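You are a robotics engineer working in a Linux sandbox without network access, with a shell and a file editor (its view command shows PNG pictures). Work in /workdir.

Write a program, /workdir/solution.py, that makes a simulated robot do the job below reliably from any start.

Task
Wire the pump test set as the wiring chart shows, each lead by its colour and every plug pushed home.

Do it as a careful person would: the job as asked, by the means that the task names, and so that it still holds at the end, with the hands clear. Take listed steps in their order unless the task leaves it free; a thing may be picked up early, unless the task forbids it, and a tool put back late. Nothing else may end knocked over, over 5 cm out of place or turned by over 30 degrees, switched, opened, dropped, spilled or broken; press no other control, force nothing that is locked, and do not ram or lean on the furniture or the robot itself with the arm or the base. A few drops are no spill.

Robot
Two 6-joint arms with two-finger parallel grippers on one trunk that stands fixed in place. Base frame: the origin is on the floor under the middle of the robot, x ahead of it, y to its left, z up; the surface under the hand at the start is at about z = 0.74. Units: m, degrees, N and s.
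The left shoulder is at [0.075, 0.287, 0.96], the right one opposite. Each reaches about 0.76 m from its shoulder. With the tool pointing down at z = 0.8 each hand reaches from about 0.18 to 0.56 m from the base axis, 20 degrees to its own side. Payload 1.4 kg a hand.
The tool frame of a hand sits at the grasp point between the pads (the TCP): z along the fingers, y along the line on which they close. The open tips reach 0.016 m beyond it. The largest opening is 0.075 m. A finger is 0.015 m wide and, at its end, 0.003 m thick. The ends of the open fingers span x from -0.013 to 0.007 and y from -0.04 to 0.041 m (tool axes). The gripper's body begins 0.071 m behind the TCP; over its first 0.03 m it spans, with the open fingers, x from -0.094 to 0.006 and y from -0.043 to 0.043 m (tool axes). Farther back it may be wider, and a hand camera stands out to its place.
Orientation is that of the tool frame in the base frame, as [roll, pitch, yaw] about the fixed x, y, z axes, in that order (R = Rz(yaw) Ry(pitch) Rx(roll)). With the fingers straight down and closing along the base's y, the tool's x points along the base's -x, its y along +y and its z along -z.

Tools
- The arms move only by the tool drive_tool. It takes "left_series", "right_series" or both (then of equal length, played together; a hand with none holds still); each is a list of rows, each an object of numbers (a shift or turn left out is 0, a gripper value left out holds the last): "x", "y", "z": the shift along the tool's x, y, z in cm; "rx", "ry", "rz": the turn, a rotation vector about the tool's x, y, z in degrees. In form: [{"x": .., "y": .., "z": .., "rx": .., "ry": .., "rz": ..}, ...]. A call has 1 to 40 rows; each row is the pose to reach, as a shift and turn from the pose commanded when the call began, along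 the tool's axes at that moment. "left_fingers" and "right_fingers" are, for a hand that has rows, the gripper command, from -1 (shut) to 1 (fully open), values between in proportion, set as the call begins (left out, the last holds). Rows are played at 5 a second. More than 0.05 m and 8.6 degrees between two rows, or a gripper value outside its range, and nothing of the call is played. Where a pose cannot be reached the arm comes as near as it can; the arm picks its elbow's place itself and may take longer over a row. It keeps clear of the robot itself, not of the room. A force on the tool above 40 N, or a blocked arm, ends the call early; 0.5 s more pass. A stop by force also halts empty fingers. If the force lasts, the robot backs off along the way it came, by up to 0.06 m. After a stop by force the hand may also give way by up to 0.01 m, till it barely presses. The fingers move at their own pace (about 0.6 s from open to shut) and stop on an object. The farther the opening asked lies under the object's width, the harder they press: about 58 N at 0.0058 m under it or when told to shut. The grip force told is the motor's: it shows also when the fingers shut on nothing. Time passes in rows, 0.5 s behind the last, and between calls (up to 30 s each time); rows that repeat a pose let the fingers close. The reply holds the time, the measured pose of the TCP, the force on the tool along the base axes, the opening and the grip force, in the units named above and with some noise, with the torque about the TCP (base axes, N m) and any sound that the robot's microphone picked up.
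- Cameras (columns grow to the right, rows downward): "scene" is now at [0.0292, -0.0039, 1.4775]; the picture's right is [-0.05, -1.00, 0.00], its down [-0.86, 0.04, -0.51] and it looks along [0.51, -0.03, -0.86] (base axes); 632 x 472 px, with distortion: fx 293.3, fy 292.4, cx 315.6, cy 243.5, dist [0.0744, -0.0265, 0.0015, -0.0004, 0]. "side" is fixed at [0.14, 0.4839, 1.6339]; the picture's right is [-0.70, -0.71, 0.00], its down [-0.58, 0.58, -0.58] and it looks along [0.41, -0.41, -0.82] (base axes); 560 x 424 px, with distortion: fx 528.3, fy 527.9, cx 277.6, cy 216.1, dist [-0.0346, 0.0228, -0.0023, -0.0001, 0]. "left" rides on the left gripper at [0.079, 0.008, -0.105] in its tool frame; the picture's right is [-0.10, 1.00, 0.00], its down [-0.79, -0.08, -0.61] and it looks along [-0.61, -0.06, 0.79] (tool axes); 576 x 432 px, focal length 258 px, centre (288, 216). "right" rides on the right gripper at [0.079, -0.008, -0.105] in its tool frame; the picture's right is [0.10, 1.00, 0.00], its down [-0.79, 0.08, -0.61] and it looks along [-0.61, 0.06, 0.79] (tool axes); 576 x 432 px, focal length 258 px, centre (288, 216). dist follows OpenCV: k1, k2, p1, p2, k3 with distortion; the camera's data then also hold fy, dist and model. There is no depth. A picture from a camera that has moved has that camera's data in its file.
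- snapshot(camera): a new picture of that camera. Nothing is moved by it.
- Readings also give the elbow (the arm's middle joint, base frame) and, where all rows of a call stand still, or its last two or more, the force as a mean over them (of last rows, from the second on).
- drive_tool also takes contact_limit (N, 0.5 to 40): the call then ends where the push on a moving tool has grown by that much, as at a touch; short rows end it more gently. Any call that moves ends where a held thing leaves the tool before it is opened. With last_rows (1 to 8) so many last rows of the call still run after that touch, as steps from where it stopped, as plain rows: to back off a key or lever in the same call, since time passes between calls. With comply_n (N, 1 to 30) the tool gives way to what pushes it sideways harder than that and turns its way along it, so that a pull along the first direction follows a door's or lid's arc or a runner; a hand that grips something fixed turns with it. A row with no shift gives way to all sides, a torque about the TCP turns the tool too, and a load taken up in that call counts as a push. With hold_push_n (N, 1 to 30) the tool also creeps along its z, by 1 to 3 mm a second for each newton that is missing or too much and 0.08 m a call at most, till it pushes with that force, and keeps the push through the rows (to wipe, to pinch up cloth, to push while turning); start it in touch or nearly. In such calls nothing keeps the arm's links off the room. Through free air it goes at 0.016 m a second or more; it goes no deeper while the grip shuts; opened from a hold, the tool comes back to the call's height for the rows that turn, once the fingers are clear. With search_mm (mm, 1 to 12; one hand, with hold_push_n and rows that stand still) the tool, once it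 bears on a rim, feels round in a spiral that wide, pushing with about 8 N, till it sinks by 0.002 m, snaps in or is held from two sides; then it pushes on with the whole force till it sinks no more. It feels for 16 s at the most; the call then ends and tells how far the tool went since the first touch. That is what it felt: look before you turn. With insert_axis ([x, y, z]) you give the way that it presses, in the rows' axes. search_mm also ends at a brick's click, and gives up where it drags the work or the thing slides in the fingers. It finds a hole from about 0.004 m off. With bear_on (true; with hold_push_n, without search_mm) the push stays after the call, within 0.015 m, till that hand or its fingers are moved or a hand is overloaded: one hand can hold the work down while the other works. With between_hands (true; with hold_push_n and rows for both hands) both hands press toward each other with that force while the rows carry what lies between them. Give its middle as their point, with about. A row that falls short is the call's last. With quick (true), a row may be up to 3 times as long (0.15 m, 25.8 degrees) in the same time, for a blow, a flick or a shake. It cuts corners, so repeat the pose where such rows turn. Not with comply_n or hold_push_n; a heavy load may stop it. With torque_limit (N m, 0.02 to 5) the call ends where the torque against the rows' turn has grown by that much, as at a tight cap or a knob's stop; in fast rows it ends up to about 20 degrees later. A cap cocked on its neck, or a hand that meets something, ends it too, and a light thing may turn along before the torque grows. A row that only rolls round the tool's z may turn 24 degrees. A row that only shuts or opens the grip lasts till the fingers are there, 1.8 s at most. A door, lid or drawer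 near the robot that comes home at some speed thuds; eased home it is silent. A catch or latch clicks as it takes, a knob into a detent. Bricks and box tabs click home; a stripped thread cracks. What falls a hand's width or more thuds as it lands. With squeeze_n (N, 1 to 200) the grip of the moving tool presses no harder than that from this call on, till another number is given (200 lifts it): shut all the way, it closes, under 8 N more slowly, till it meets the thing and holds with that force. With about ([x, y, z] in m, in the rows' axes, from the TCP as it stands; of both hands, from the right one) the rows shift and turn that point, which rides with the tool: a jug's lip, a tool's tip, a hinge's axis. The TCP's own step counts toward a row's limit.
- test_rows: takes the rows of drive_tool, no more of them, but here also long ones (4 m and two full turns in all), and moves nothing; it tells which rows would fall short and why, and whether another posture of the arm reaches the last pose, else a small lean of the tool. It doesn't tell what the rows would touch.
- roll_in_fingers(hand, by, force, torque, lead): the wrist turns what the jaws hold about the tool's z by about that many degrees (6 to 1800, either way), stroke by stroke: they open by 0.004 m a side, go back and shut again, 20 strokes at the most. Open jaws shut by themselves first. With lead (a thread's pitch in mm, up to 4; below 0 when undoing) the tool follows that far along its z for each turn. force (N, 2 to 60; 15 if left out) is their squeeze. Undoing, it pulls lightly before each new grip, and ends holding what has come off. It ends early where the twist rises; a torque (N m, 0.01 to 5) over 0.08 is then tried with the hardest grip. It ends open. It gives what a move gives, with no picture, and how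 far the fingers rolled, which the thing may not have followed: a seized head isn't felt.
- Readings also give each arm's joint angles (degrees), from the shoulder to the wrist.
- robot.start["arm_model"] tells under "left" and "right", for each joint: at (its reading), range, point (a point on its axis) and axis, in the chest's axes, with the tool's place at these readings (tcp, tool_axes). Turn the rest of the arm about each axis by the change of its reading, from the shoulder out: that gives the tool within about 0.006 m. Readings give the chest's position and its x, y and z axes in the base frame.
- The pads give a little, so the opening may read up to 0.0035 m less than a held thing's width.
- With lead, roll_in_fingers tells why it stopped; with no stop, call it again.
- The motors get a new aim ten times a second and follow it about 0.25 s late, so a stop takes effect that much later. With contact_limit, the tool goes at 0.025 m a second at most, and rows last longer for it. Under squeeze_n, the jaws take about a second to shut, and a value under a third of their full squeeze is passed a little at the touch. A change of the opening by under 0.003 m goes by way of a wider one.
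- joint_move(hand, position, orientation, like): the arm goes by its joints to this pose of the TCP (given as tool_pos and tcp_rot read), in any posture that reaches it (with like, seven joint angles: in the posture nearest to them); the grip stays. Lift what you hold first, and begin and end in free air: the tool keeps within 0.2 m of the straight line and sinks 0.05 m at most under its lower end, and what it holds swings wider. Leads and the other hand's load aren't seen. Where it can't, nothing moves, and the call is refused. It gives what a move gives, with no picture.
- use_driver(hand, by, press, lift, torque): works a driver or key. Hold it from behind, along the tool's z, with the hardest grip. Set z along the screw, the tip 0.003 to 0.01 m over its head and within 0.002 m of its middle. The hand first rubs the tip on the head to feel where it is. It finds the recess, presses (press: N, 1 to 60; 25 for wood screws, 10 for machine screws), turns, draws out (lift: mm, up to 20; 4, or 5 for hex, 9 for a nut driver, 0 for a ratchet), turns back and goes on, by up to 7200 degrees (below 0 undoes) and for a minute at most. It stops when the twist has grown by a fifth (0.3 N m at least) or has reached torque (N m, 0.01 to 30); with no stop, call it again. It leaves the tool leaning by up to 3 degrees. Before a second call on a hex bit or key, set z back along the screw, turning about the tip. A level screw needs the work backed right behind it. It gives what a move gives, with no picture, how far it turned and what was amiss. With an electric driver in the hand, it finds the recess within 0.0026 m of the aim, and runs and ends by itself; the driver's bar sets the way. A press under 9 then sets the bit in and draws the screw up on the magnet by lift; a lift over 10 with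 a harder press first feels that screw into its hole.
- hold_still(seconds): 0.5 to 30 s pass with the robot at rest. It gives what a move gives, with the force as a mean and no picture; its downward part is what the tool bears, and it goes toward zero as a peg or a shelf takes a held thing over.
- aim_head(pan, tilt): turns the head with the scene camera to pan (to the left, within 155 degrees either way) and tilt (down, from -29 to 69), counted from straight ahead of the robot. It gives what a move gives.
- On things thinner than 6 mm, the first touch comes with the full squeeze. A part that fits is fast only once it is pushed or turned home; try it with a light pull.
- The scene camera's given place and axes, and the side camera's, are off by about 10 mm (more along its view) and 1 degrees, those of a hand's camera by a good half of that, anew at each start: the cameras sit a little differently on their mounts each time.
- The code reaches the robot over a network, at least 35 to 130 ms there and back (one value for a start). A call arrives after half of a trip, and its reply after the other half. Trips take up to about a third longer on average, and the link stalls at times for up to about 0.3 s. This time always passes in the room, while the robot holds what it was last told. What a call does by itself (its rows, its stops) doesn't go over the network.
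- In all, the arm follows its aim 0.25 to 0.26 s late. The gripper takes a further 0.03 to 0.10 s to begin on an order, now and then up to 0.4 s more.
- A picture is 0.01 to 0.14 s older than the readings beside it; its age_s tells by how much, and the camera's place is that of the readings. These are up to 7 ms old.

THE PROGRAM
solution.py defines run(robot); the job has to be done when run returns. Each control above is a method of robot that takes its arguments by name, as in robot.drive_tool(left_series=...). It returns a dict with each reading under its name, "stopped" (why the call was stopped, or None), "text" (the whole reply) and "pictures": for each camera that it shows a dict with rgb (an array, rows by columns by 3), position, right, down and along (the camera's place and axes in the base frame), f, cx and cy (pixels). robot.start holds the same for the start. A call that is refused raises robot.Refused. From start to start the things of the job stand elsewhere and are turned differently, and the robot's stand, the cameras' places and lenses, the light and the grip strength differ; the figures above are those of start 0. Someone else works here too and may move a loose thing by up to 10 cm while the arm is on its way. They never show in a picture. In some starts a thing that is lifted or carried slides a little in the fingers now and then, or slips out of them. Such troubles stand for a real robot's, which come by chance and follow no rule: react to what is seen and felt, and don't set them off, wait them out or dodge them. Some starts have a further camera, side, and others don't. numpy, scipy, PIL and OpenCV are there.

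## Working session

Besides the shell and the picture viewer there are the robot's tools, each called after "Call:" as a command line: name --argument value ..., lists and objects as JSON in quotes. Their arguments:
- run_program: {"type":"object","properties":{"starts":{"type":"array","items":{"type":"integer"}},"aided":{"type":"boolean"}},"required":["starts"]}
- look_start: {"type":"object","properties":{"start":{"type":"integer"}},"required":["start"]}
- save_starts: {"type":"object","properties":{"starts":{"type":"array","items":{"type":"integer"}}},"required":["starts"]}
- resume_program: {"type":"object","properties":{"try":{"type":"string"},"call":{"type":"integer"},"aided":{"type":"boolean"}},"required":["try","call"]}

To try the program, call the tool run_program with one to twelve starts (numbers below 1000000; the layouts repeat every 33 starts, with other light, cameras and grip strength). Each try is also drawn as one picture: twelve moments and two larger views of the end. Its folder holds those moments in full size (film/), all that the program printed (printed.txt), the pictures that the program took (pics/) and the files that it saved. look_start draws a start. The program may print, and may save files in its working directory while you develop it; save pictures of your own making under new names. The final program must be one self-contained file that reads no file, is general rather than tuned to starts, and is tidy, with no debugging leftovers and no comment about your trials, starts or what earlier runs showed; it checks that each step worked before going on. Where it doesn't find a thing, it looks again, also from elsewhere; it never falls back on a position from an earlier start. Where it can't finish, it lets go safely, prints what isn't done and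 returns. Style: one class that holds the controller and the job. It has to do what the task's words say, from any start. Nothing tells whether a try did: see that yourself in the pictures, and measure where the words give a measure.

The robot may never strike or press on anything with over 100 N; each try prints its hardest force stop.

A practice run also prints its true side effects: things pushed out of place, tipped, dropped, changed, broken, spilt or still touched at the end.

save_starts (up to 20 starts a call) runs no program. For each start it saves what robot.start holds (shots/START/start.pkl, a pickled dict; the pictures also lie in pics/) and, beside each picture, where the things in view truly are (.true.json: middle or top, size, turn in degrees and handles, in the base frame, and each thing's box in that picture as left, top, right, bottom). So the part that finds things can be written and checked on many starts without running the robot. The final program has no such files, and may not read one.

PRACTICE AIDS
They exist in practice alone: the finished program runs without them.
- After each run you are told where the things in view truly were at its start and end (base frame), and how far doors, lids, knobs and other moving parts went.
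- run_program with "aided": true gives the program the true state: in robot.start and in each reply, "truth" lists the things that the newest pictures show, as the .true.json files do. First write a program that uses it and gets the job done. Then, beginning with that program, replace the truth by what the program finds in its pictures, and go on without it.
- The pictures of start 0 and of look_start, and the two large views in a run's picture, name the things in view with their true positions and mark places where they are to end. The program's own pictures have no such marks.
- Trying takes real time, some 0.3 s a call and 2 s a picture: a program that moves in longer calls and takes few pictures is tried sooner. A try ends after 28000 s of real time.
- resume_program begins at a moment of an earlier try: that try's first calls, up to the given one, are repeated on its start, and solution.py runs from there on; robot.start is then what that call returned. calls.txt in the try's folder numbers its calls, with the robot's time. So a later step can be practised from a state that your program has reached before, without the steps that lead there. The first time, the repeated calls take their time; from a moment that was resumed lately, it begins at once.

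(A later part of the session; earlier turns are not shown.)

```bash
cd /workdir; ls; wc -l src/*.py; cat build.sh; cat dev/wrap.py; ls runs | tail -8
```

```text
__pycache__
build.sh
dev
old
pics
runs
shots
solution.py
src
start0
v
  194 src/p1_head.py
  225 src/p2_arm.py
  257 src/p3_see.py
  218 src/p4_plugs.py
  560 src/p5_job.py
 1454 total
#!/bin/bash
cd /workdir; cat src/p*.py > v/final.py
if [ "$1" = final ]; then cp v/final.py solution.py; else cat v/final.py dev/wrap.py > solution.py; fi
python3 -m py_compile solution.py && wc -l solution.py


# ======================= development logging =======================
import pickle, time
np.set_printoptions(precision=4, suppress=True, linewidth=200)
_Base = Wiring
def _p(T): return f"[{T[0,3]*1e3:.1f} {T[1,3]*1e3:.1f} {T[2,3]*1e3:.1f} y{heading(T):.1f} p{np.degrees(np.arcsin(T[2,0])):.1f}]"
class Wiring(_Base):
    def __init__(s, robot):
        s.f = open('log.txt', 'w'); s.n = 0; s.calls = 0; s.stage = ''
        super().__init__(robot)
    def log(s, *a): print(f"{s.calls:3d} t{s.reply['time_s']:.0f}", *a, file=s.f, flush=True)
    def __setattr__(s, k, v):
        object.__setattr__(s, k, v)
        if k in ('debug4', 'debug7'):
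            view, r = v; plug = k == 'debug4'
            s.log('     see' if plug else '     pan', s.n, None if r.pose is None else _p(r.pose), 'in tool', None if r.pose is None else ((inv(view.tool) @ r.pose)[:3, 3] * 1000).round(1), f'{r.sharp:.2f} {r.tinted:.2f}' if plug else f'{r.clear:.2f}')
            if plug:
                m = s.plug_marks(view, r.pose[None]); px = m.pixels[0]; ok = np.sum(sample(view.grain, m.pixels) * m.grain, 2)[0] > .3; vis = sample(view.free, m.pixels)[0] > .5
            else:
                px, n, rr, found, vis, sw = s.debug; ok = found & (np.abs(rr) < .9)
            lo = np.clip(px.min(0) - 25, 0, [560, 420]).astype(int); hi = np.clip(px.max(0) + 25, lo + 8, [576, 432]).astype(int)
            sc = min(2.5, 300 / max(hi - lo)); im = np.clip((view.rgb[..., ::-1] / 255) ** .7 * 270, 0, 255).astype(np.uint8)
            z = cv2.resize(im[lo[1]:hi[1], lo[0]:hi[0]], None, fx=sc, fy=sc, interpolation=cv2.INTER_CUBIC)
            for p, f, vv in zip(px, ok, vis):
                cv2.circle(z, tuple(((p - lo + .5) * sc).astype(int).tolist()), 0, (255, 128, 0) if not vv else (0, 255, 0) if f else (0, 0, 255), -1)
            cv2.imwrite(f"{'o' if plug else 'p'}{s.n:03d}.png", z)
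        if k == 'debug8': s.log('  inspect', *v)
        if k == 'debug5': s.log('     landed', (v[0] * 1000).round(1), 'shift', (v[1] * 1000).round(1), 'tips', round(s.fingertip_level(s.pose(s.hand), s.gap(s.hand)), 4), s.reply[s.hand + '_force'])
        if k == 'debug6': s.log('     depth', v[0], round(v[1] * 1000, 1), (v[2] * 1000).round(1), s.reply[s.hand + '_force'], [t[:3] for t in s.true(s.stage, True)])
    def true(s, colour, held=False, r=None):
        t = [t for t in (r or s.reply).get('truth') or [] if t['name'] == colour + ' plug']
        if held: t = sorted(t, key=lambda t: norm(t['centre'] - s.pose(s.hand)[:3, 3]))[:1]
        return [(*t['centre'], t['yaw'], t['tilt']) for t in t]
    def play(s, hand, steps, **o):
        super().play(hand, steps, **o); s.calls += 1; r = s.reply
        if r['stopped'] or r.get('heard'): s.log('     !!', (r['stopped'] or '')[:70], r.get('heard'), r[hand + '_force'])
        if 'reach' in r['text'] or 'short' in r['text']: s.log('     text', [l[:150] for l in r['text'].split(chr(10)) if 'reach' in l or 'short' in l])
        if hand + '_fingers' in o and r[hand + '_finger_force'] > 5: s.log('     gap', r[hand + '_finger_gap'], r[hand + '_finger_force'])
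    def settle(s, hand, target, tol, point=(0, 0, 0)):
        c = s.calls; super().settle(hand, target, tol, point); e = inv(s.pose(hand)) @ target
        if s.calls - c > 5: s.log('     settle', s.calls - c, round(norm(carry(e, point) - point) * 1000, 1), np.degrees(untwist(e)[3:]).round(1))
    def look(s, hand):
        r = s.robot.snapshot(camera=hand); s.calls += 1; s.n = s.calls; pic = r['pictures'][hand]
        pickle.dump(dict(pic={k: v for k, v in pic.items() if k != 'rgb'}, read={k: v for k, v in s.reply.items() if k not in ('pictures', 'truth', 'arm_model')}, truth=r.get('truth'),
                         state=s.state, mount=s.arms[hand].mount, hand=hand, stage=s.stage), open(f'm{s.n:03d}.pickle', 'wb'))
        return s.make_view(hand, pic, s.gap(hand))
    def survey(s, *a, **k):
        s.stage = 'survey'; c = s.calls; old = list(s.plugs); super().survey(*a, **k)
        if s.calls > c: s.log('survey', s.calls - c, *[f'{p.colour}[{p.pose[0,3]*1e3:.0f} {p.pose[1,3]*1e3:.0f} y{heading(p.pose):.0f}]{p.clear:.2f}' for p in s.plugs if not any(p is o for o in old)])
    def find_boxes(s):
        super().find_boxes(); s.log('boxes', s.state[12:], [b.labels for b in s.boxes.values()])
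    def carry_out(s, job):
        s.robot.snapshot(camera='scene'); s.calls += 1
        g = job.grasp; s.hand = g.hand; s.stage = job.plug.colour
        s.log('JOB', job.name, _p(job.plug.pose), *((job.socket.box.name[:4], job.socket.label) if job.socket else ()), g.hand, 'direct' if g.direct else 'lay', f'turn={g.turn} tilt={g.tilt} lean={g.lean} roll={g.roll} cost={g.cost:.0f}')
        super().carry_out(job)
    def clear_hand(s, hand):
        super().clear_hand(hand); s.log('  done', sum(x.done for x in s.sockets))
    def look_down(s, *a):
        v = super().look_down(*a); return v
    def pull_apart(s, hand):
        s.log('HOLD', hand); super().pull_apart(hand); s.log('RELEASE', hand); s.hand = hand
    def reseat(s, k):
        s.log('RESEAT', k.colour, k.box.name, k.out); s.stage = k.colour; s.hand = min((*s.insertion_roll(h, k), h) for h in HANDS)[2]; super().reseat(k)
    def approach(s, p, g):
        r = super().approach(p, g)
        if not r: s.log('  >> Setback: the', p.colour, 'plug is not as planned')
        return r
    def lay_down(s, g, wish):
        r = super().lay_down(g, wish); s.log('  laid', _p(r), 'wish', _p(wish)); return r
_print = print
def run(robot):
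    w = Wiring(robot)
    def print_(*a, **k):
        if 'file' in k or not str(a[0]).startswith('Setback'): _print(*a, **k)
        if 'file' not in k: w.log('  >>', *a)
    globals()['print'] = print_
    try: w.work()
    finally:
        _print('calls', w.calls, 'done', sum(x.done for x in w.sockets), 'cpu', round(time.process_time()))
        robot.snapshot(camera='scene')
023_start4
024_start3
024_start5
024_start6
024_start7
025_start7
026_start7
027_start7
```

```bash
cd /workdir; cat src/p5_job.py
```

```text
    # ------------------------------------------------------------------ surveying

    def socket_pose(self, socket):
        return self.box_pose(socket.box) @ frame((0, socket.y, 0))

    def open_sockets(self, colour):
        return [socket for socket in self.sockets if socket.colour == colour and not socket.done]

    def find_boxes(self):
        """Calibrate both cameras, find the three boxes, and learn which socket is which."""
        spots = (("left", 0.26, "ARRAY"), ("left", 0.03, "CONTROLLER"),
                 ("right", -0.29, "MOTOR"), ("right", -0.06, "CONTROLLER"))
        for again, (x, shift) in enumerate(((0.38, 0), (0.35, 0.06), (0.35, -0.06), (0.38, 0.12),
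                                            (0.38, -0.12))):
            for hand, y, expected in spots:
                self.attempt(self.travel, hand, hand_frame((x, y + shift, 0.88), tilt=48))
                view, arm = self.look(hand), self.arms[hand]
                if arm.mount is arm.told_mount and not self.calibrate(view):
                    continue
                self.place(view)
                for name in PANELS if again else [expected]:
                    if name not in self.boxes:
                        self.find_panel(view, name)
                for box in self.boxes.values():
                    self.learn_panel(view, box)
            if len(self.boxes) == len(PANELS) and all(
                    arm.mount is not arm.told_mount for arm in self.arms.values()):
                break
        else:
            raise Setback("the boxes were not all found")
        for colour, ends in CHART.items():
            for name, label in ends:
                box = self.boxes[name]
                self.sockets.append(Record(colour=colour, box=box, label=label, done=False, out=0,
                                           y=PANELS[name][1][box.labels.index(label)]))

    def face(self):
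        """The x of the controller's panel, and the y that parts the two groups of leads."""
        pose = self.box_pose(self.boxes["CONTROLLER"])
        inner = {side: [side * self.socket_pose(socket)[1, 3] for socket in self.sockets
                        if socket.box.name == "CONTROLLER" and self.side(socket.colour) == side]
                 for side in (1, -1)}
        return pose[0, 3], (min(inner[1]) - min(inner[-1])) / 2

    def side(self, colour):
        """1 for a lead that leaves the controller to the left, -1 for one to the right."""
        ys = {name == "CONTROLLER": self.box_pose(self.boxes[name])[1, 3] for name, _ in CHART[colour]}
        return 1 if ys[False] > ys[True] else -1

    def loose(self, colour):
        """The known loose plugs of a lead, from the middle of the bench outward."""
        return sorted((plug for plug in self.plugs if plug.colour == colour),
                      key=lambda plug: self.side(colour) * plug.pose[1, 3])

    def look_from(self, hand, pose):
        """A view with open fingers from a tool pose, or from as near to it as the hand gets."""
        self.set_gap(hand, FULL_GAP)
        self.attempt(self.travel, hand, self.within_reach(hand, pose))
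        return self.look(hand)

    def look_down(self, hand, x, y, yaw=0):
        """Look at the bench from above, and note where it is bare."""
        view = self.look_from(hand, hand_frame((x, y, 0.9), yaw))
        for box in self.boxes.values() if not any(socket.done for socket in self.sockets) else ():
            self.learn_panel(view, box)
        for pose, low, high in self.blocks():
            self.blank(view, carry(pose, corners(np.subtract(low, 0.003), np.add(high, 0.003))))
        pixels, shown = self.bench_pixels(view)
        foreign = ramp(norm(self.off_wood(view), axis=2), 0.12, 0.2)
        self.clutter[shown] = sample(foreign, pixels)[shown]
        return view

    def survey(self, colours, hints=(), yaw=0, thorough=False):
        """Find the loose plugs of these colours: near the hints first, then all over the bench."""
        (face, divide), side = self.face(), self.side(colours[0])
        rounds = ((0.06, 0.07), (0.18, 0.07), (0.1, 0.45)), ((0.18, 0.27), (0.06, 0.27))
        spots = [(side, np.clip(x + 0.03, face - 0.18, face - 0.06), y) for x, y in hints]
        spots += [(half, face - back, divide + half * out)
                  for places in rounds for half in (side, -side) for back, out in places]
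        for half, x, y in spots:
            wanted = [colour for colour in colours if len(self.open_sockets(colour)) > sum(
                plug.clear > CERTAIN for plug in self.loose(colour))]
            if not wanted and not thorough:
                return
            hand = HANDS[half < 0] if HANDS[half < 0] in self.hands else self.hands[0]
            if SIDE[hand] * (y - divide) > -0.1 or len(self.hands) == 2:
                view = self.look_down(hand, x, y, yaw)
                for colour in wanted:
                    self.note_plugs(colour, self.find_plugs(view, colour))

    def forget(self, *colours):
        self.plugs = [plug for plug in self.plugs if plug.colour not in colours]

    def note_plugs(self, colour, found):
        """Keep the clearest sightings of a colour, one for each of its loose plugs."""
        def near(plug, others, distance):
            return sum(other.colour == colour and norm(middle(other.pose) - middle(plug.pose)) < distance
                       for other in others)

        kept = []
        for plug in found:
            plug.clear -= 0.15 * max(0, near(plug, self.ghosts, 0.025) - 1)
        for plug in sorted(found + self.loose(colour), key=lambda plug: -plug.clear):
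            if plug.clear > LIKELY and not near(plug, kept, 0.06):
                kept.append(plug)
        self.forget(colour)
        self.plugs += kept[:len(self.open_sockets(colour))]

    # ------------------------------------------------------------------ planning

    def grasp_pose(self, turn=0, roll=0, tilt=TILT):
        """The tool's pose in a lying plug's frame, with the fingertips on the bench."""
        reach = OVERHANG - 0.009 if tilt == TILT else BODY / 2
        pose = frame((-reach, 0, 0), turn, roll) @ hand_frame((-0.009 * tilt / TILT, 0, 0), tilt=tilt)
        drop = self.fingertip_level(pose, 2 * PLUG_RADIUS) + PLUG_RADIUS
        return frame(carry(frame(yaw=turn), (0, drop * np.tan(np.radians(roll)), -drop))) @ pose

    def insertion_roll(self, hand, socket):
        """The best roll about the pin for pushing a plug home with this hand: (cost, roll)."""
        options, grasp = [], self.grasp_pose()
        for roll in np.array([0, -10, -20, -30, 10]) * SIDE[hand]:
            home = self.socket_pose(socket) @ frame(roll=roll)
            angles, margin = self.inverse(hand, home @ grasp)
            pressed = self.pressing(hand, angles, inv(grasp)[:3, 3], 30 * home[:3, 0])
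            margin = min(margin, self.margin(hand, pressed) + 3,
                         self.inverse(hand, raised(home @ grasp, 0.03, 0.05), angles)[1])
            options.append((abs(roll) / 5 + max(0, 12 - margin) + 100 * (margin < 3), roll))
        return min(options)

    def awkwardness(self, hand, pose):
        """What it costs to come down to a tool pose, by the room and the joints' margin."""
        poses = [raised(pose, height) for height in (0, 0.02, 0.04, 0.06)]
        room = self.clearances(poses, self.hand_points(PICK_GAP)).min()
        margin = min(self.inverse(hand, pose)[1] for pose in poses[::3]) if room > 0.003 else 0
        across = 150 * max(0, -SIDE[hand] * pose[1, 3] - 0.12)
        return max(0, 18 - 1500 * room) + max(0, 10 - margin) + across if margin > 2 else np.inf

    def choose_grasp(self, job):
        """The cheapest hand and grasp for a job; with some, the plug can only be laid elsewhere."""
        options, best = [], None
        lying = frame((*job.plug.pose[:2, 3], TABLE + PLUG_RADIUS), heading(job.plug.pose))
        for hand in self.hands:
            if job.socket:
                onward, roll = self.insertion_roll(hand, job.socket)
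            else:
                onward, roll = 60 * (SIDE[hand] != self.side(job.plug.colour)), 0
            for tilt, lean, turn in product((TILT, 10), (0, -8, 8, -15, 15, -22, 22), (0, -15, 15, 180)):
                direct = bool(job.socket) and tilt == TILT and turn != 180 and abs(lean) < 10 and onward < 100
                kinds = (job.name, hand, direct), (job.name, hand, tilt, turn)
                cost = abs(lean) / 4 + (lean / 10) ** 2 + min(abs(turn), 30) / 4
                cost += 4 * ((tilt == TILT) == (turn == 180)) + sum(self.trouble[kind] for kind in kinds)
                options.append(Record(hand=hand, direct=direct, turn=turn, tilt=tilt, lean=lean, roll=roll,
                                      kinds=kinds, cost=cost + (25 if job.socket and not direct else onward)))
        for option in sorted(options, key=lambda option: option.cost):
            if best and best.cost <= option.cost:
                break
            option.pose = self.grasp_pose(option.turn, option.lean, option.tilt)
            option.cost += self.awkwardness(option.hand, lying @ option.pose)
            if option.cost < (best.cost if best else np.inf):
                best = option
        return best

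    def resting_place(self, grasp, wish):
        """A bare place near a wished one where a plug can be laid down and taken up again."""
        face, options = self.face()[0], []
        patch = np.mgrid[-0.07:0.03:0.003, -0.024:0.025:0.003, 0:1].reshape(3, -1).T
        facing = heading(wish) if abs(heading(wish)) < 100 else np.sign(heading(wish)) * 90
        for back, shift, ease in product(np.arange(0.07, 0.215, 0.01), np.arange(-0.15, 0.151, 0.015),
                                         (1, 1.25, 0.75, 0.5, 0)):
            pose = frame((face - back, wish[1, 3] + shift, TABLE + PLUG_RADIUS), facing * ease)
            cells = (carry(pose, patch) - BENCH[0, 0])[None, :, 1::-1] / CELL
            cost = ((face - back - wish[0, 3]) / 0.03) ** 2 + 200 * abs(shift) + 15 * abs(1 - ease)
            cost += 500 * max(0, face - 0.215 - carry(pose, (-0.045, 0, 0))[0])
            options.append((cost + 100 * sample(self.clutter, cells).mean(), pose))
        held, best = self.grasp_pose(180 * (grasp.turn == 180), 0, grasp.tilt), (np.inf, None)
        for cost, pose in sorted(options, key=lambda option: option[0]):
            if cost >= best[0]:
                break
            cost += self.awkwardness(grasp.hand, pose @ held) + min(
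                self.awkwardness(hand, pose @ self.grasp_pose()) for hand in HANDS)
            if cost < best[0]:
                best = cost, pose
        if best[1] is None:
            raise Setback("there is no place to lay the plug down")
        return best[1], best[1] @ held

    def jobs(self, colour):
        """What could be done next with a lead; the lowest rank is the most pressing.

        A finished lead loops over the bench, and a plug lifted from under the loop would hook it.
        So each lead is first drawn out to its own side. Then the leads are plugged in one by one,
        those near the boxes first, and the controller's end before the other.
        """
        (face, divide), side, plugs = self.face(), self.side(colour), self.loose(colour)
        sockets = sorted(self.open_sockets(colour), key=lambda socket: socket.box.name != "CONTROLLER")
        if not plugs:
            return
        if len(sockets) == 1:
            yield Record(rank=-30, plug=plugs[0], socket=sockets[0], name=(colour, "last"))
            return
        ends = [0, 1] if len(plugs) == 2 else [int(side * plugs[0].pose[1, 0] > 0)]
        x, draws = plugs[0].pose[0, 3], self.draws.count(colour)
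        rank = -20 if draws > 1 and self.draws[-1] == colour else 100 * (face - x)
        for end, plug in zip(ends, plugs):
            yield Record(rank=rank + 25 * end, plug=plug, socket=sockets[end], name=(colour, end))
        lacking = min(end * (LEAD - 0.02) - side * (plug.pose[1, 3] - divide) for end, plug in zip(ends, plugs))
        if ends[-1] and lacking > 0.025 and draws < 4:
            yield Record(rank=-9 - 30 * (face - x), plug=plugs[-1], socket=None, name=(colour, "draw"),
                         wish=frame((x, divide + side * (LEAD + 0.005), 0), side * 90))

    def next_job(self, jobs):
        """The most pressing of these jobs that can be done, with its grasp, or None."""
        best = None
        for job in jobs:
            job.rank += self.trouble[job.name]
        for job in sorted(jobs, key=lambda job: job.rank):
            if best and best.rank <= job.rank:
                break
            job.grasp = self.choose_grasp(job)
            job.rank += job.grasp.cost / 5 if job.grasp else np.inf
            if job.rank < (best.rank if best else np.inf):
                best = job
        return best

    # ------------------------------------------------------------------ handling

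    def land(self, hand, level):
        """Lower the fingertips to the bench, expected at that level; tells if they rest on it."""
        def above():
            return self.fingertip_level(self.pose(hand), self.gap(hand)) - level

        for drop in [np.clip(above() - 0.002, 0.0035, 0.05)] + [0.0035] * 10:
            pose = self.pose(hand)
            rows = self.path([pose, raised(pose, -drop)], 0.14)
            self.play(hand, [inv(pose) @ row for row in rows], contact_limit=15)
            if self.reply[hand + "_force"][2] > 4.5 or self.reply["stopped"]:
                return True
            if above() < -0.016:
                self.settle(hand, raised(self.pose(hand), -above()), 0.001)
                return False
        raise Setback(f"the {hand} hand did not get down to the bench")

    def learn_bench(self, hand, plug):
        """Improve the calibration by fingertips that rest on the bench beside a plug."""
        def height(state):
            pose = self.correction(hand, self.angles(hand), state) @ self.read_pose(hand)
            return np.array([self.fingertip_level(pose, self.gap(hand)) - TABLE])

        seen = inv(self.pose(hand)) @ plug.pose
        self.learn(hand, 0.002 ** 2, height)
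        plug.pose = frame((self.pose(hand) @ seen)[:3, 3], heading(self.pose(hand) @ seen))

    def straddle(self, plug, grasp):
        """Set the open fingers down on both sides of a plug, again if they are too far off."""
        def offset():
            centre = frame(GRIP_POINT)
            return (inv(plug.pose @ centre) @ self.pose(hand) @ inv(grasp.pose) @ centre)[:3, 3]

        hand, shift = grasp.hand, np.array([-0.004, 0])
        for allowed in (0.0035, 0.0045, 0.0055, 0.0065):
            self.settle(hand, raised(plug.pose @ frame((*shift, 0)) @ grasp.pose, 0.014), 0.0015)
            landed = self.land(hand, plug.pose[2, 3] - PLUG_RADIUS)
            shift = 0.7 * (shift - offset()[:2])
            self.follow_plug(hand, plug, 0.009, landed)
            along, across, height = np.abs(offset())
            self.debug5 = offset(), shift
< truncated lines 268-270 >
...ct else 0.0065) and across < 0.0035 and height < 0.0055:
                return
            self.move(hand, raised(self.pose(hand), 0.018))
        raise Setback(f"the fingers did not come down beside the {plug.colour} plug")

    def approach(self, plug, grasp):
        """Come over a plug and see it from there. Tells if it lies as the grasp was planned for."""
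        hand, planned = grasp.hand, frame((*plug.pose[:2, 3], TABLE + PLUG_RADIUS), heading(plug.pose))
        self.set_gap(hand, PICK_GAP)
        self.travel(hand, raised(planned @ grasp.pose, 0.065) @ frame((0.01, 0, -0.008)))
        for height, least in ((0.04, LIKELY), (0.022, FAINT + 0.2)):
            plug.pose = planned
            if self.follow_plug(hand, plug, 0.04) > least:
                break
            self.move(hand, raised(planned @ grasp.pose, height))
        else:
            self.forget(plug.colour)
            self.ghosts.append(Record(colour=plug.colour, pose=planned))
            return False
        change = inv(planned) @ plug.pose
        if abs(change[1, 3]) > 0.025 or abs(change[0, 3]) > 0.04 or abs(heading(change)) > 12:
            return False
        self.settle(hand, raised(plug.pose @ grasp.pose, 0.022), 0.005)
        self.follow_plug(hand, plug, 0.014)
        return self.clearances([plug.pose @ grasp.pose], self.hand_points(PICK_GAP))[0] > 0

    def pick(self, plug, grasp):
        """Grasp a lying plug and lift it. Gives its pose in the tool frame, or None if it has moved."""
        if not self.approach(plug, grasp):
            return None
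        hand = grasp.hand
        self.straddle(plug, grasp)
        self.set_gap(hand, 0)
        if self.gap(hand) > GRIP_GAPS[1]:
            # A cable is caught beside the plug: grip again just above it.
            self.set_gap(hand, PICK_GAP)
            self.settle(hand, raised(self.pose(hand), 0.0055), 0.001)
            self.set_gap(hand, 0)
        self.forget(plug.colour)
        if not GRIP_GAPS[0] < self.gap(hand) < GRIP_GAPS[1]:
            self.set_gap(hand, PICK_GAP)
            raise Setback(f"the fingers did not close on the {plug.colour} plug alone")
        lying = inv(self.pose(hand)) @ plug.pose
        self.move(hand, raised(self.pose(hand), 0.06))
        pitch = np.degrees(np.arctan2(lying[2, 0], -lying[0, 0]))
        return frame(lying[:3, 3] * [1, 0, 1]) @ inv(hand_frame((0, 0, 0), tilt=pitch))

    def lay_down(self, grasp, wish):
        """Bring a held plug down on a bare place near a wished one; gives where that is."""
        place, pose = self.resting_place(grasp, wish)
        self.travel(grasp.hand, raised(pose, 0.055))
        self.move(grasp.hand, raised(pose, 0.02), pace=0.5)
        self.land(grasp.hand, TABLE + 0.005)
        return place

    def clear_hand(self, hand):
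        """Set down what is held, open the fingers and rise clear of the leads."""
        if self.holding(hand) and self.fingertip_level(self.pose(hand), 0) > TABLE + 0.015:
            self.attempt(self.land, hand, TABLE + 0.005)
        self.set_gap(hand, max(self.gap(hand), PICK_GAP))
        pose = self.pose(hand)
        if pose[2, 3] < TABLE + 0.07:
            self.move(hand, raised(pose, TABLE + 0.085 - pose[2, 3]))

    # ------------------------------------------------------------------ plugging in

    def see_panel(self, view, box, panel=None):
        """A panel behind the plugs in it: searched for, or followed from a pose that is known."""
        for socket in self.sockets:
            if socket.done and socket.box is box:
                pose = self.box_pose(box) if panel is None else panel
                self.blank(view, carry(pose @ frame((0, socket.y, 0)), corners(*PLUG_BLOCK)))
        if panel is None:
            panel = self.learn_panel(view, box)
            self.debug7 = view, Record(pose=panel, clear=self.debug2[1])
            return panel
        seen, _, share = self.fit_panel(view, box, panel, doubt(3, 1), reaches=(6, 4, 3, 2, 1.5, 1.5))
        self.debug7 = view, Record(pose=seen, clear=share)
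        return seen if share > 0.5 else panel

    def wiggle_in(self, hand, tip, panel, force):
        """Push a plug along its pin while leaning to all sides in turn, so that it does not jam."""
        leans = np.sign(force) * 5 * np.array([(0, 1), (1, 0), (0, -1), (-1, 0)])
        self.push(hand, tip, panel, [(0.004, abs(force), *lean) for lean in leans] + [(0.002, 0, 0, 0)])

    def leave_socket(self, hand):
        self.set_gap(hand, PICK_GAP)
        self.move(hand, raised(self.pose(hand), 0.02, 0.008), raised(self.pose(hand), 0.05, 0.03))

    def insert(self, hand, socket, grip, roll):
        """Bring a held plug to its socket and push it in until it snaps home."""
        def aim(standoff, side=0.0, up=0.0):
            return panel @ frame((-PIN - standoff, socket.y + side, up), roll=roll) @ inv(grip)

        def tip():
            return carry(grip, (PIN, 0, 0))

        def depth():
            return carry(inv(panel) @ self.pose(hand), tip())[0]

        def watch(known):
            if not self.holding(hand):
                raise Setback(f"the {socket.colour} plug slipped out of the fingers")
            view = self.look(hand)
            seen = self.follow_grip(view, socket.colour, grip, inv(grasp) @ frame((0, 0, height)))
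            self.blank(view, carry(view.tool @ seen, corners(*PLUG_BLOCK)))
            return self.see_panel(view, socket.box, known), seen

        grasp, heard = self.grasp_pose(), len(self.sounds)
        height = np.clip(carry(grasp @ grip, GRIP_POINT)[2], -0.006, 0.001) - 0.001
        for standoff, side, up in ((0.035, 0, 0.08), (0.06, 0.03, 0.09), (0.06, -0.03, 0.06)):
            panel = self.box_pose(socket.box)
            self.travel(hand, aim(standoff, side, up), tip()[None])
            panel, grip = watch(None)
            if panel is not None:
                break
        else:
            raise Setback(f"the {socket.box.name} panel was not recognised")
        self.move(hand, aim(0.02, up=0.02))
        for side, up in np.array(FEELING) / 1000:
            self.settle(hand, aim(0.01), 0.003, tip())
            panel, grip = watch(panel)
            self.debug6 = 'grip', (grasp @ grip)[0, 3], np.array([height])
            if not -0.009 < (grasp @ grip)[0, 3] < 0.011:
                break
            self.settle(hand, aim(0.006, side, up), 0.0012, tip())
            self.debug6 = 'before', depth(), carry(inv(panel) @ self.pose(hand), tip())[1:] - [socket.y, 0]
            self.push(hand, tip(), panel, [(advance, force, 0, 0) for advance, force in PROBE], 0.6)
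            self.debug6 = 'felt', depth(), carry(inv(panel) @ self.pose(hand), tip())[1:] - [socket.y, 0]
            for force, least in ((24, 0.003), (-29, 0.006), (32, 0.008), (-32, 0.009)):
                if "snap" not in self.sounds[heard:] and depth() > least:
                    self.wiggle_in(hand, tip(), panel, force)
                    self.debug6 = force, depth(), carry(inv(panel) @ self.pose(hand), tip())[1:] - [socket.y, 0]
            if "snap" in self.sounds[heard:]:
                socket.done, socket.out = True, 0
                self.wiggle_in(hand, tip(), panel, -20)
                self.debug6 = 'seated', depth(), carry(inv(panel) @ self.pose(hand), tip())[1:] - [socket.y, 0]
                return self.leave_socket(hand)
            back = max(depth(), 0) + 0.012
            if depth() < 0.007:
                # The pin stands on the panel, which tells where along the line of sight it is.
                height += 0.25 * np.clip(depth() - 0.0015, -0.01, 0.004)
            self.push(hand, tip(), panel, ((-back / 2, -8, 0, 0), (-back, 0, 0, 0)))
        self.move(hand, aim(0.035, up=0.03))
        raise Setback(f"the {socket.colour} plug did not go into its socket")

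    def inspect(self, box):
        """See from above how far each plug stands out of a box; a socket without one is open again."""
        x, y, _ = self.box_pose(box)[:3, 3]
        doubtful = [socket for socket in self.sockets if socket.box is box and socket.done]
        for back, shift in ((0.075, 0), (0.06, 0.05), (0.09, -0.05)):
            if not doubtful:
                return
            hand = HANDS[int(y < self.face()[1])]
            view = self.look_from(hand, hand_frame((x - back, y + shift, 0.9), tilt=10))
            panel = self.spot_panel(view, box)
            for socket in list(doubtful):
                home = (panel[0] if panel else self.box_pose(box)) @ frame((0, socket.y, 0))
                cov = doubt((8, 1, 0.5) if panel else 8, (20, 2, 2))
                found = self.match_plug(view, self.cues(view, socket.colour), home, cov, [np.eye(4)], [0], 0.016)
                self.debug4 = view, found
                self.debug8 = socket.colour, bool(panel), ((inv(home) @ found.pose)[:3, 3] * 1000).round(1)
                if found.clear > FAINT + 0.2:
                    socket.out = -(inv(home) @ found.pose)[0, 3] if panel else 0
                    doubtful.remove(socket)
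        for socket in doubtful:
            socket.done = False

    def reseat(self, socket):
        """Take hold of a plug that has come partly out of its socket, and push it home again."""
        _, roll, hand = min((*self.insertion_roll(hand, socket), hand) for hand in HANDS)
        grasp = self.grasp_pose()
        held = frame((-socket.out, socket.y, 0), roll=roll) @ grasp
        self.set_gap(hand, PICK_GAP)
        self.travel(hand, raised(self.box_pose(socket.box) @ held, 0.07, 0.04))
        panel = self.see_panel(self.look(hand), socket.box)
        if panel is None:
            raise Setback(f"the {socket.box.name} panel was not recognised")
        self.settle(hand, raised(panel @ held, 0.022, 0.008), 0.002)
        panel = self.see_panel(self.look(hand), socket.box, panel)
        self.settle(hand, panel @ held, 0.0015)
        self.set_gap(hand, 0)
        for force in (24, -29, 32) if GRIP_GAPS[0] < self.gap(hand) < GRIP_GAPS[1] else ():
            self.wiggle_in(hand, carry(inv(grasp), (PIN, 0, 0)), panel, force)
            self.debug6 = force, (inv(panel) @ self.pose(hand) @ inv(grasp))[0, 3], np.zeros(1)
            if "snap" in str(self.reply.get("heard")):
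                break
        self.leave_socket(hand)

    # ------------------------------------------------------------------ the job

    def attempt(self, step, *arguments):
        """Carry out a step and give its result, or say why it failed and give False."""
        try:
            return step(*arguments)
        except Setback as setback:
            print(f"Setback: {setback}.")
            return False

    def carry_out(self, job):
        """Take a plug to its socket or to a better place, and find what is then loose of its lead."""
        plug, grasp, colour, hand = job.plug, job.grasp, job.plug.colour, job.grasp.hand
        others = [other.pose[:2, 3] for other in self.loose(colour) if other is not plug]
        grip = self.attempt(self.pick, plug, grasp)
        self.trouble[job.name] += 3 if grip is None else 9
        if grip is False:
            self.trouble.update(dict(zip(grasp.kinds, (7, 5))))
        elif grip is not None and grasp.direct:
            self.attempt(self.insert, hand, job.socket, grip, grasp.roll)
        done, laid = bool(job.socket) and job.socket.done, False
        for wish in (plug.pose if job.socket else job.wish, plug.pose):
            if laid is False and self.holding(hand) and not done:
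                laid = self.attempt(self.lay_down, grasp, wish)
        if laid is not False and not job.socket:
            if colour in self.draws and len(self.hands) == 2 and SIDE[hand] == self.side(colour):
                self.pull_apart(hand)
            self.draws.append(colour)
        self.attempt(self.clear_hand, hand)
        place = self.socket_pose(job.socket) if done else plug.pose if laid is False else laid
        reach = 0.36 if done else 0.46
        hints = [(x, np.clip(y, place[1, 3] - reach, place[1, 3] + reach)) for x, y in others]
        self.survey([colour], ([] if done else [middle(place)[:2]]) + hints)

    def pull_apart(self, hand):
        """While a hand holds a lead that was dragged before, draw those of the other side off it."""
        colours = [colour for colour in CHART
                   if self.side(colour) != SIDE[hand] and len(self.open_sockets(colour)) == 2]
        if colours:
            self.hands = (HANDS[hand == "left"],)
            self.forget(*colours)
            self.survey(colours)
            self.draw_out(colours)
            self.hands = HANDS

    def draw_out(self, colours):
        """Draw these leads out to their own sides; tells if any was handled."""
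        for count in range(2 * len(colours) + 1):
            job = self.next_job([job for colour in colours for job in self.jobs(colour) if not job.socket])
            if not job:
                break
            self.carry_out(job)
        return count > 0

    def plug_in(self):
        """Do one job after another; where none is left but a socket is open, search anew."""
        searches = [-20, 20, 0]
        for _ in range(30):
            missing = [colour for colour in CHART if self.open_sockets(colour)]
            job = self.next_job([job for colour in missing for job in self.jobs(colour)])
            if job:
                self.carry_out(job)
            elif missing and searches:
                self.forget(*missing)
                self.survey(missing, yaw=searches.pop())
            else:
                break

    def wire(self):
        self.find_boxes()
        self.survey(list(CHART), thorough=True)
        for _ in range(3):
            if self.draw_out(list(CHART)):
                self.forget(*CHART)
                self.survey(list(CHART))
        for allowed in (0.0017, 0.0023, 0.003, 0.003):
            self.plug_in()
            for box in self.boxes.values():
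                self.inspect(box)
            proud = [socket for socket in self.sockets if socket.done and socket.out > allowed]
            if not proud and all(socket.done for socket in self.sockets):
                return True
            for socket in proud:
                self.attempt(self.reseat, socket)
        return False

    def work(self):
        finished, self.hands = self.attempt(self.wire), HANDS
        for step, hand in product((self.clear_hand, self.park), HANDS):
            self.attempt(step, hand)
        if finished:
            print("All five leads are plugged in as the chart shows.")
        elif not self.sockets:
            print("Not done: no lead is plugged in.")
        for socket in self.sockets:
            if not finished and (not socket.done or socket.out > 0.003):
                label = socket.label.replace("*", "+").replace("_", "-")
                print(f"Not done: the {socket.colour} plug is not home in {socket.box.name} {label}.")


def run(robot):
    Wiring(robot).work()
```

Call:
run_program --starts '[5,7]' --aided true

```text
start 5: the program ran to its end; ended at 1199 s after 716 calls; force stops 0; side effects: none; picture: runs/028_start5/film.png
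truly, at the start (base frame, m): blue patch lead middle [0.316, -0.043, 0.744]; blue plug middle [0.302, 0.184, 0.746], turned 4.0 degrees; blue plug middle [0.329, -0.271, 0.746], turned 4.0 degrees; red patch lead middle [0.322, 0.079, 0.744]; red plug middle [0.316, 0.306, 0.746], turned 1.0 degrees; red plug middle [0.327, -0.149, 0.746], turned -1.0 degrees; yellow patch lead middle [0.391, -0.069, 0.743]; yellow plug middle [0.383, 0.158, 0.746], turned 2.0 degrees; yellow plug middle [0.399, -0.297, 0.746], turned 2.0 degrees; black patch lead middle [0.456, 0.056, 0.743]; black plug middle [0.43, 0.282, 0.746], turned 5.0 degrees; black plug middle [0.481, -0.171, 0.746], turned 6.0 degrees; brown patch lead middle [0.436, -0.052, 0.743]; brown plug middle [0.419, 0.174, 0.746], turned 8.0 degrees; brown plug middle [0.436, -0.28, 0.746], turned -1.0 degrees
truly, at the end (base frame, m): blue patch lead middle [0.384, -0.135, 0.764]; blue plug middle [0.498, -0.04, 0.785], turned -90.0 degrees; blue plug middle [0.498, -0.218, 0.785], turned 90.0 degrees; red patch lead middle [0.385, 0.19, 0.766]; red plug middle [0.498, 0.291, 0.785], turned -92.0 degrees; red plug middle [0.498, 0.1, 0.785], turned 90.0 degrees; yellow patch lead middle [0.383, -0.175, 0.766]; yellow plug middle [0.498, -0.08, 0.785], turned -90.0 degrees; yellow plug middle [0.498, -0.26, 0.785], turned 89.0 degrees; black patch lead middle [0.385, 0.151, 0.765]; black plug middle [0.498, 0.249, 0.785], turned -90.0 degrees; black plug middle [0.498, 0.06, 0.785], turned 91.0 degrees; brown patch lead middle [0.409, -0.153, 0.77]; brown plug middle [0.498, 0.0, 0.785], turned -89.0 degrees; brown plug middle [0.498, -0.302, 0.785], turned 89.0 degrees; torn diaphragm middle [0.34, 0.59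, 0.749], turned -20.0 degrees
All five leads are plugged in as the chart shows.
calls 715 done 10 cpu 401

start 7: the program ran to its end; ended at 1302 s after 721 calls; force stops 0; side effects: none; picture: runs/028_start7/film.png
truly, at the start (base frame, m): blue patch lead middle [0.276, -0.064, 0.743]; blue plug middle [0.344, 0.145, 0.746], turned -36.0 degrees; blue plug middle [0.299, -0.284, 0.746], turned -163.0 degrees; red patch lead middle [0.318, -0.003, 0.743]; red plug middle [0.309, 0.225, 0.746], turned 3.0 degrees; red plug middle [0.33, -0.231, 0.746], turned 2.0 degrees; yellow patch lead middle [0.406, -0.148, 0.743]; yellow plug middle [0.378, 0.076, 0.746], turned 15.0 degrees; yellow plug middle [0.42, -0.374, 0.746], turned 6.0 degrees; black patch lead middle [0.384, 0.01, 0.743]; black plug middle [0.367, 0.237, 0.746], turned 6.0 degrees; black plug middle [0.41, -0.215, 0.746], turned 11.0 degrees; brown patch lead middle [0.466, 0.039, 0.743]; brown plug middle [0.474, 0.267, 0.746], turned -2.0 degrees; brown plug middle [0.459, -0.189, 0.746], turned -2.0 degrees
truly, at the end (base frame, m): blue patch lead middle [0.383, -0.133, 0.767]; blue plug middle [0.498, -0.04, 0.785], turned -90.0 degrees; blue plug middle [0.498, -0.218, 0.785], turned -88.0 degrees; red patch lead middle [0.385, 0.19, 0.765]; red plug middle [0.498, 0.291, 0.785], turned -90.0 degrees; red plug middle [0.498, 0.1, 0.785], turned 92.0 degrees; yellow patch lead middle [0.384, -0.176, 0.764]; yellow plug middle [0.498, -0.08, 0.785], turned -90.0 degrees; yellow plug middle [0.498, -0.26, 0.785], turned 90.0 degrees; black patch lead middle [0.385, 0.149, 0.764]; black plug middle [0.498, 0.249, 0.785], turned -91.0 degrees; black plug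 middle [0.498, 0.06, 0.785], turned 91.0 degrees; brown patch lead middle [0.409, -0.153, 0.77]; brown plug middle [0.498, 0.0, 0.785], turned -90.0 degrees; brown plug middle [0.498, -0.302, 0.785], turned 89.0 degrees; torn diaphragm middle [0.34, 0.59, 0.749], turned -20.0 degrees
All five leads are plugged in as the chart shows.
calls 720 done 10 cpu 406
```

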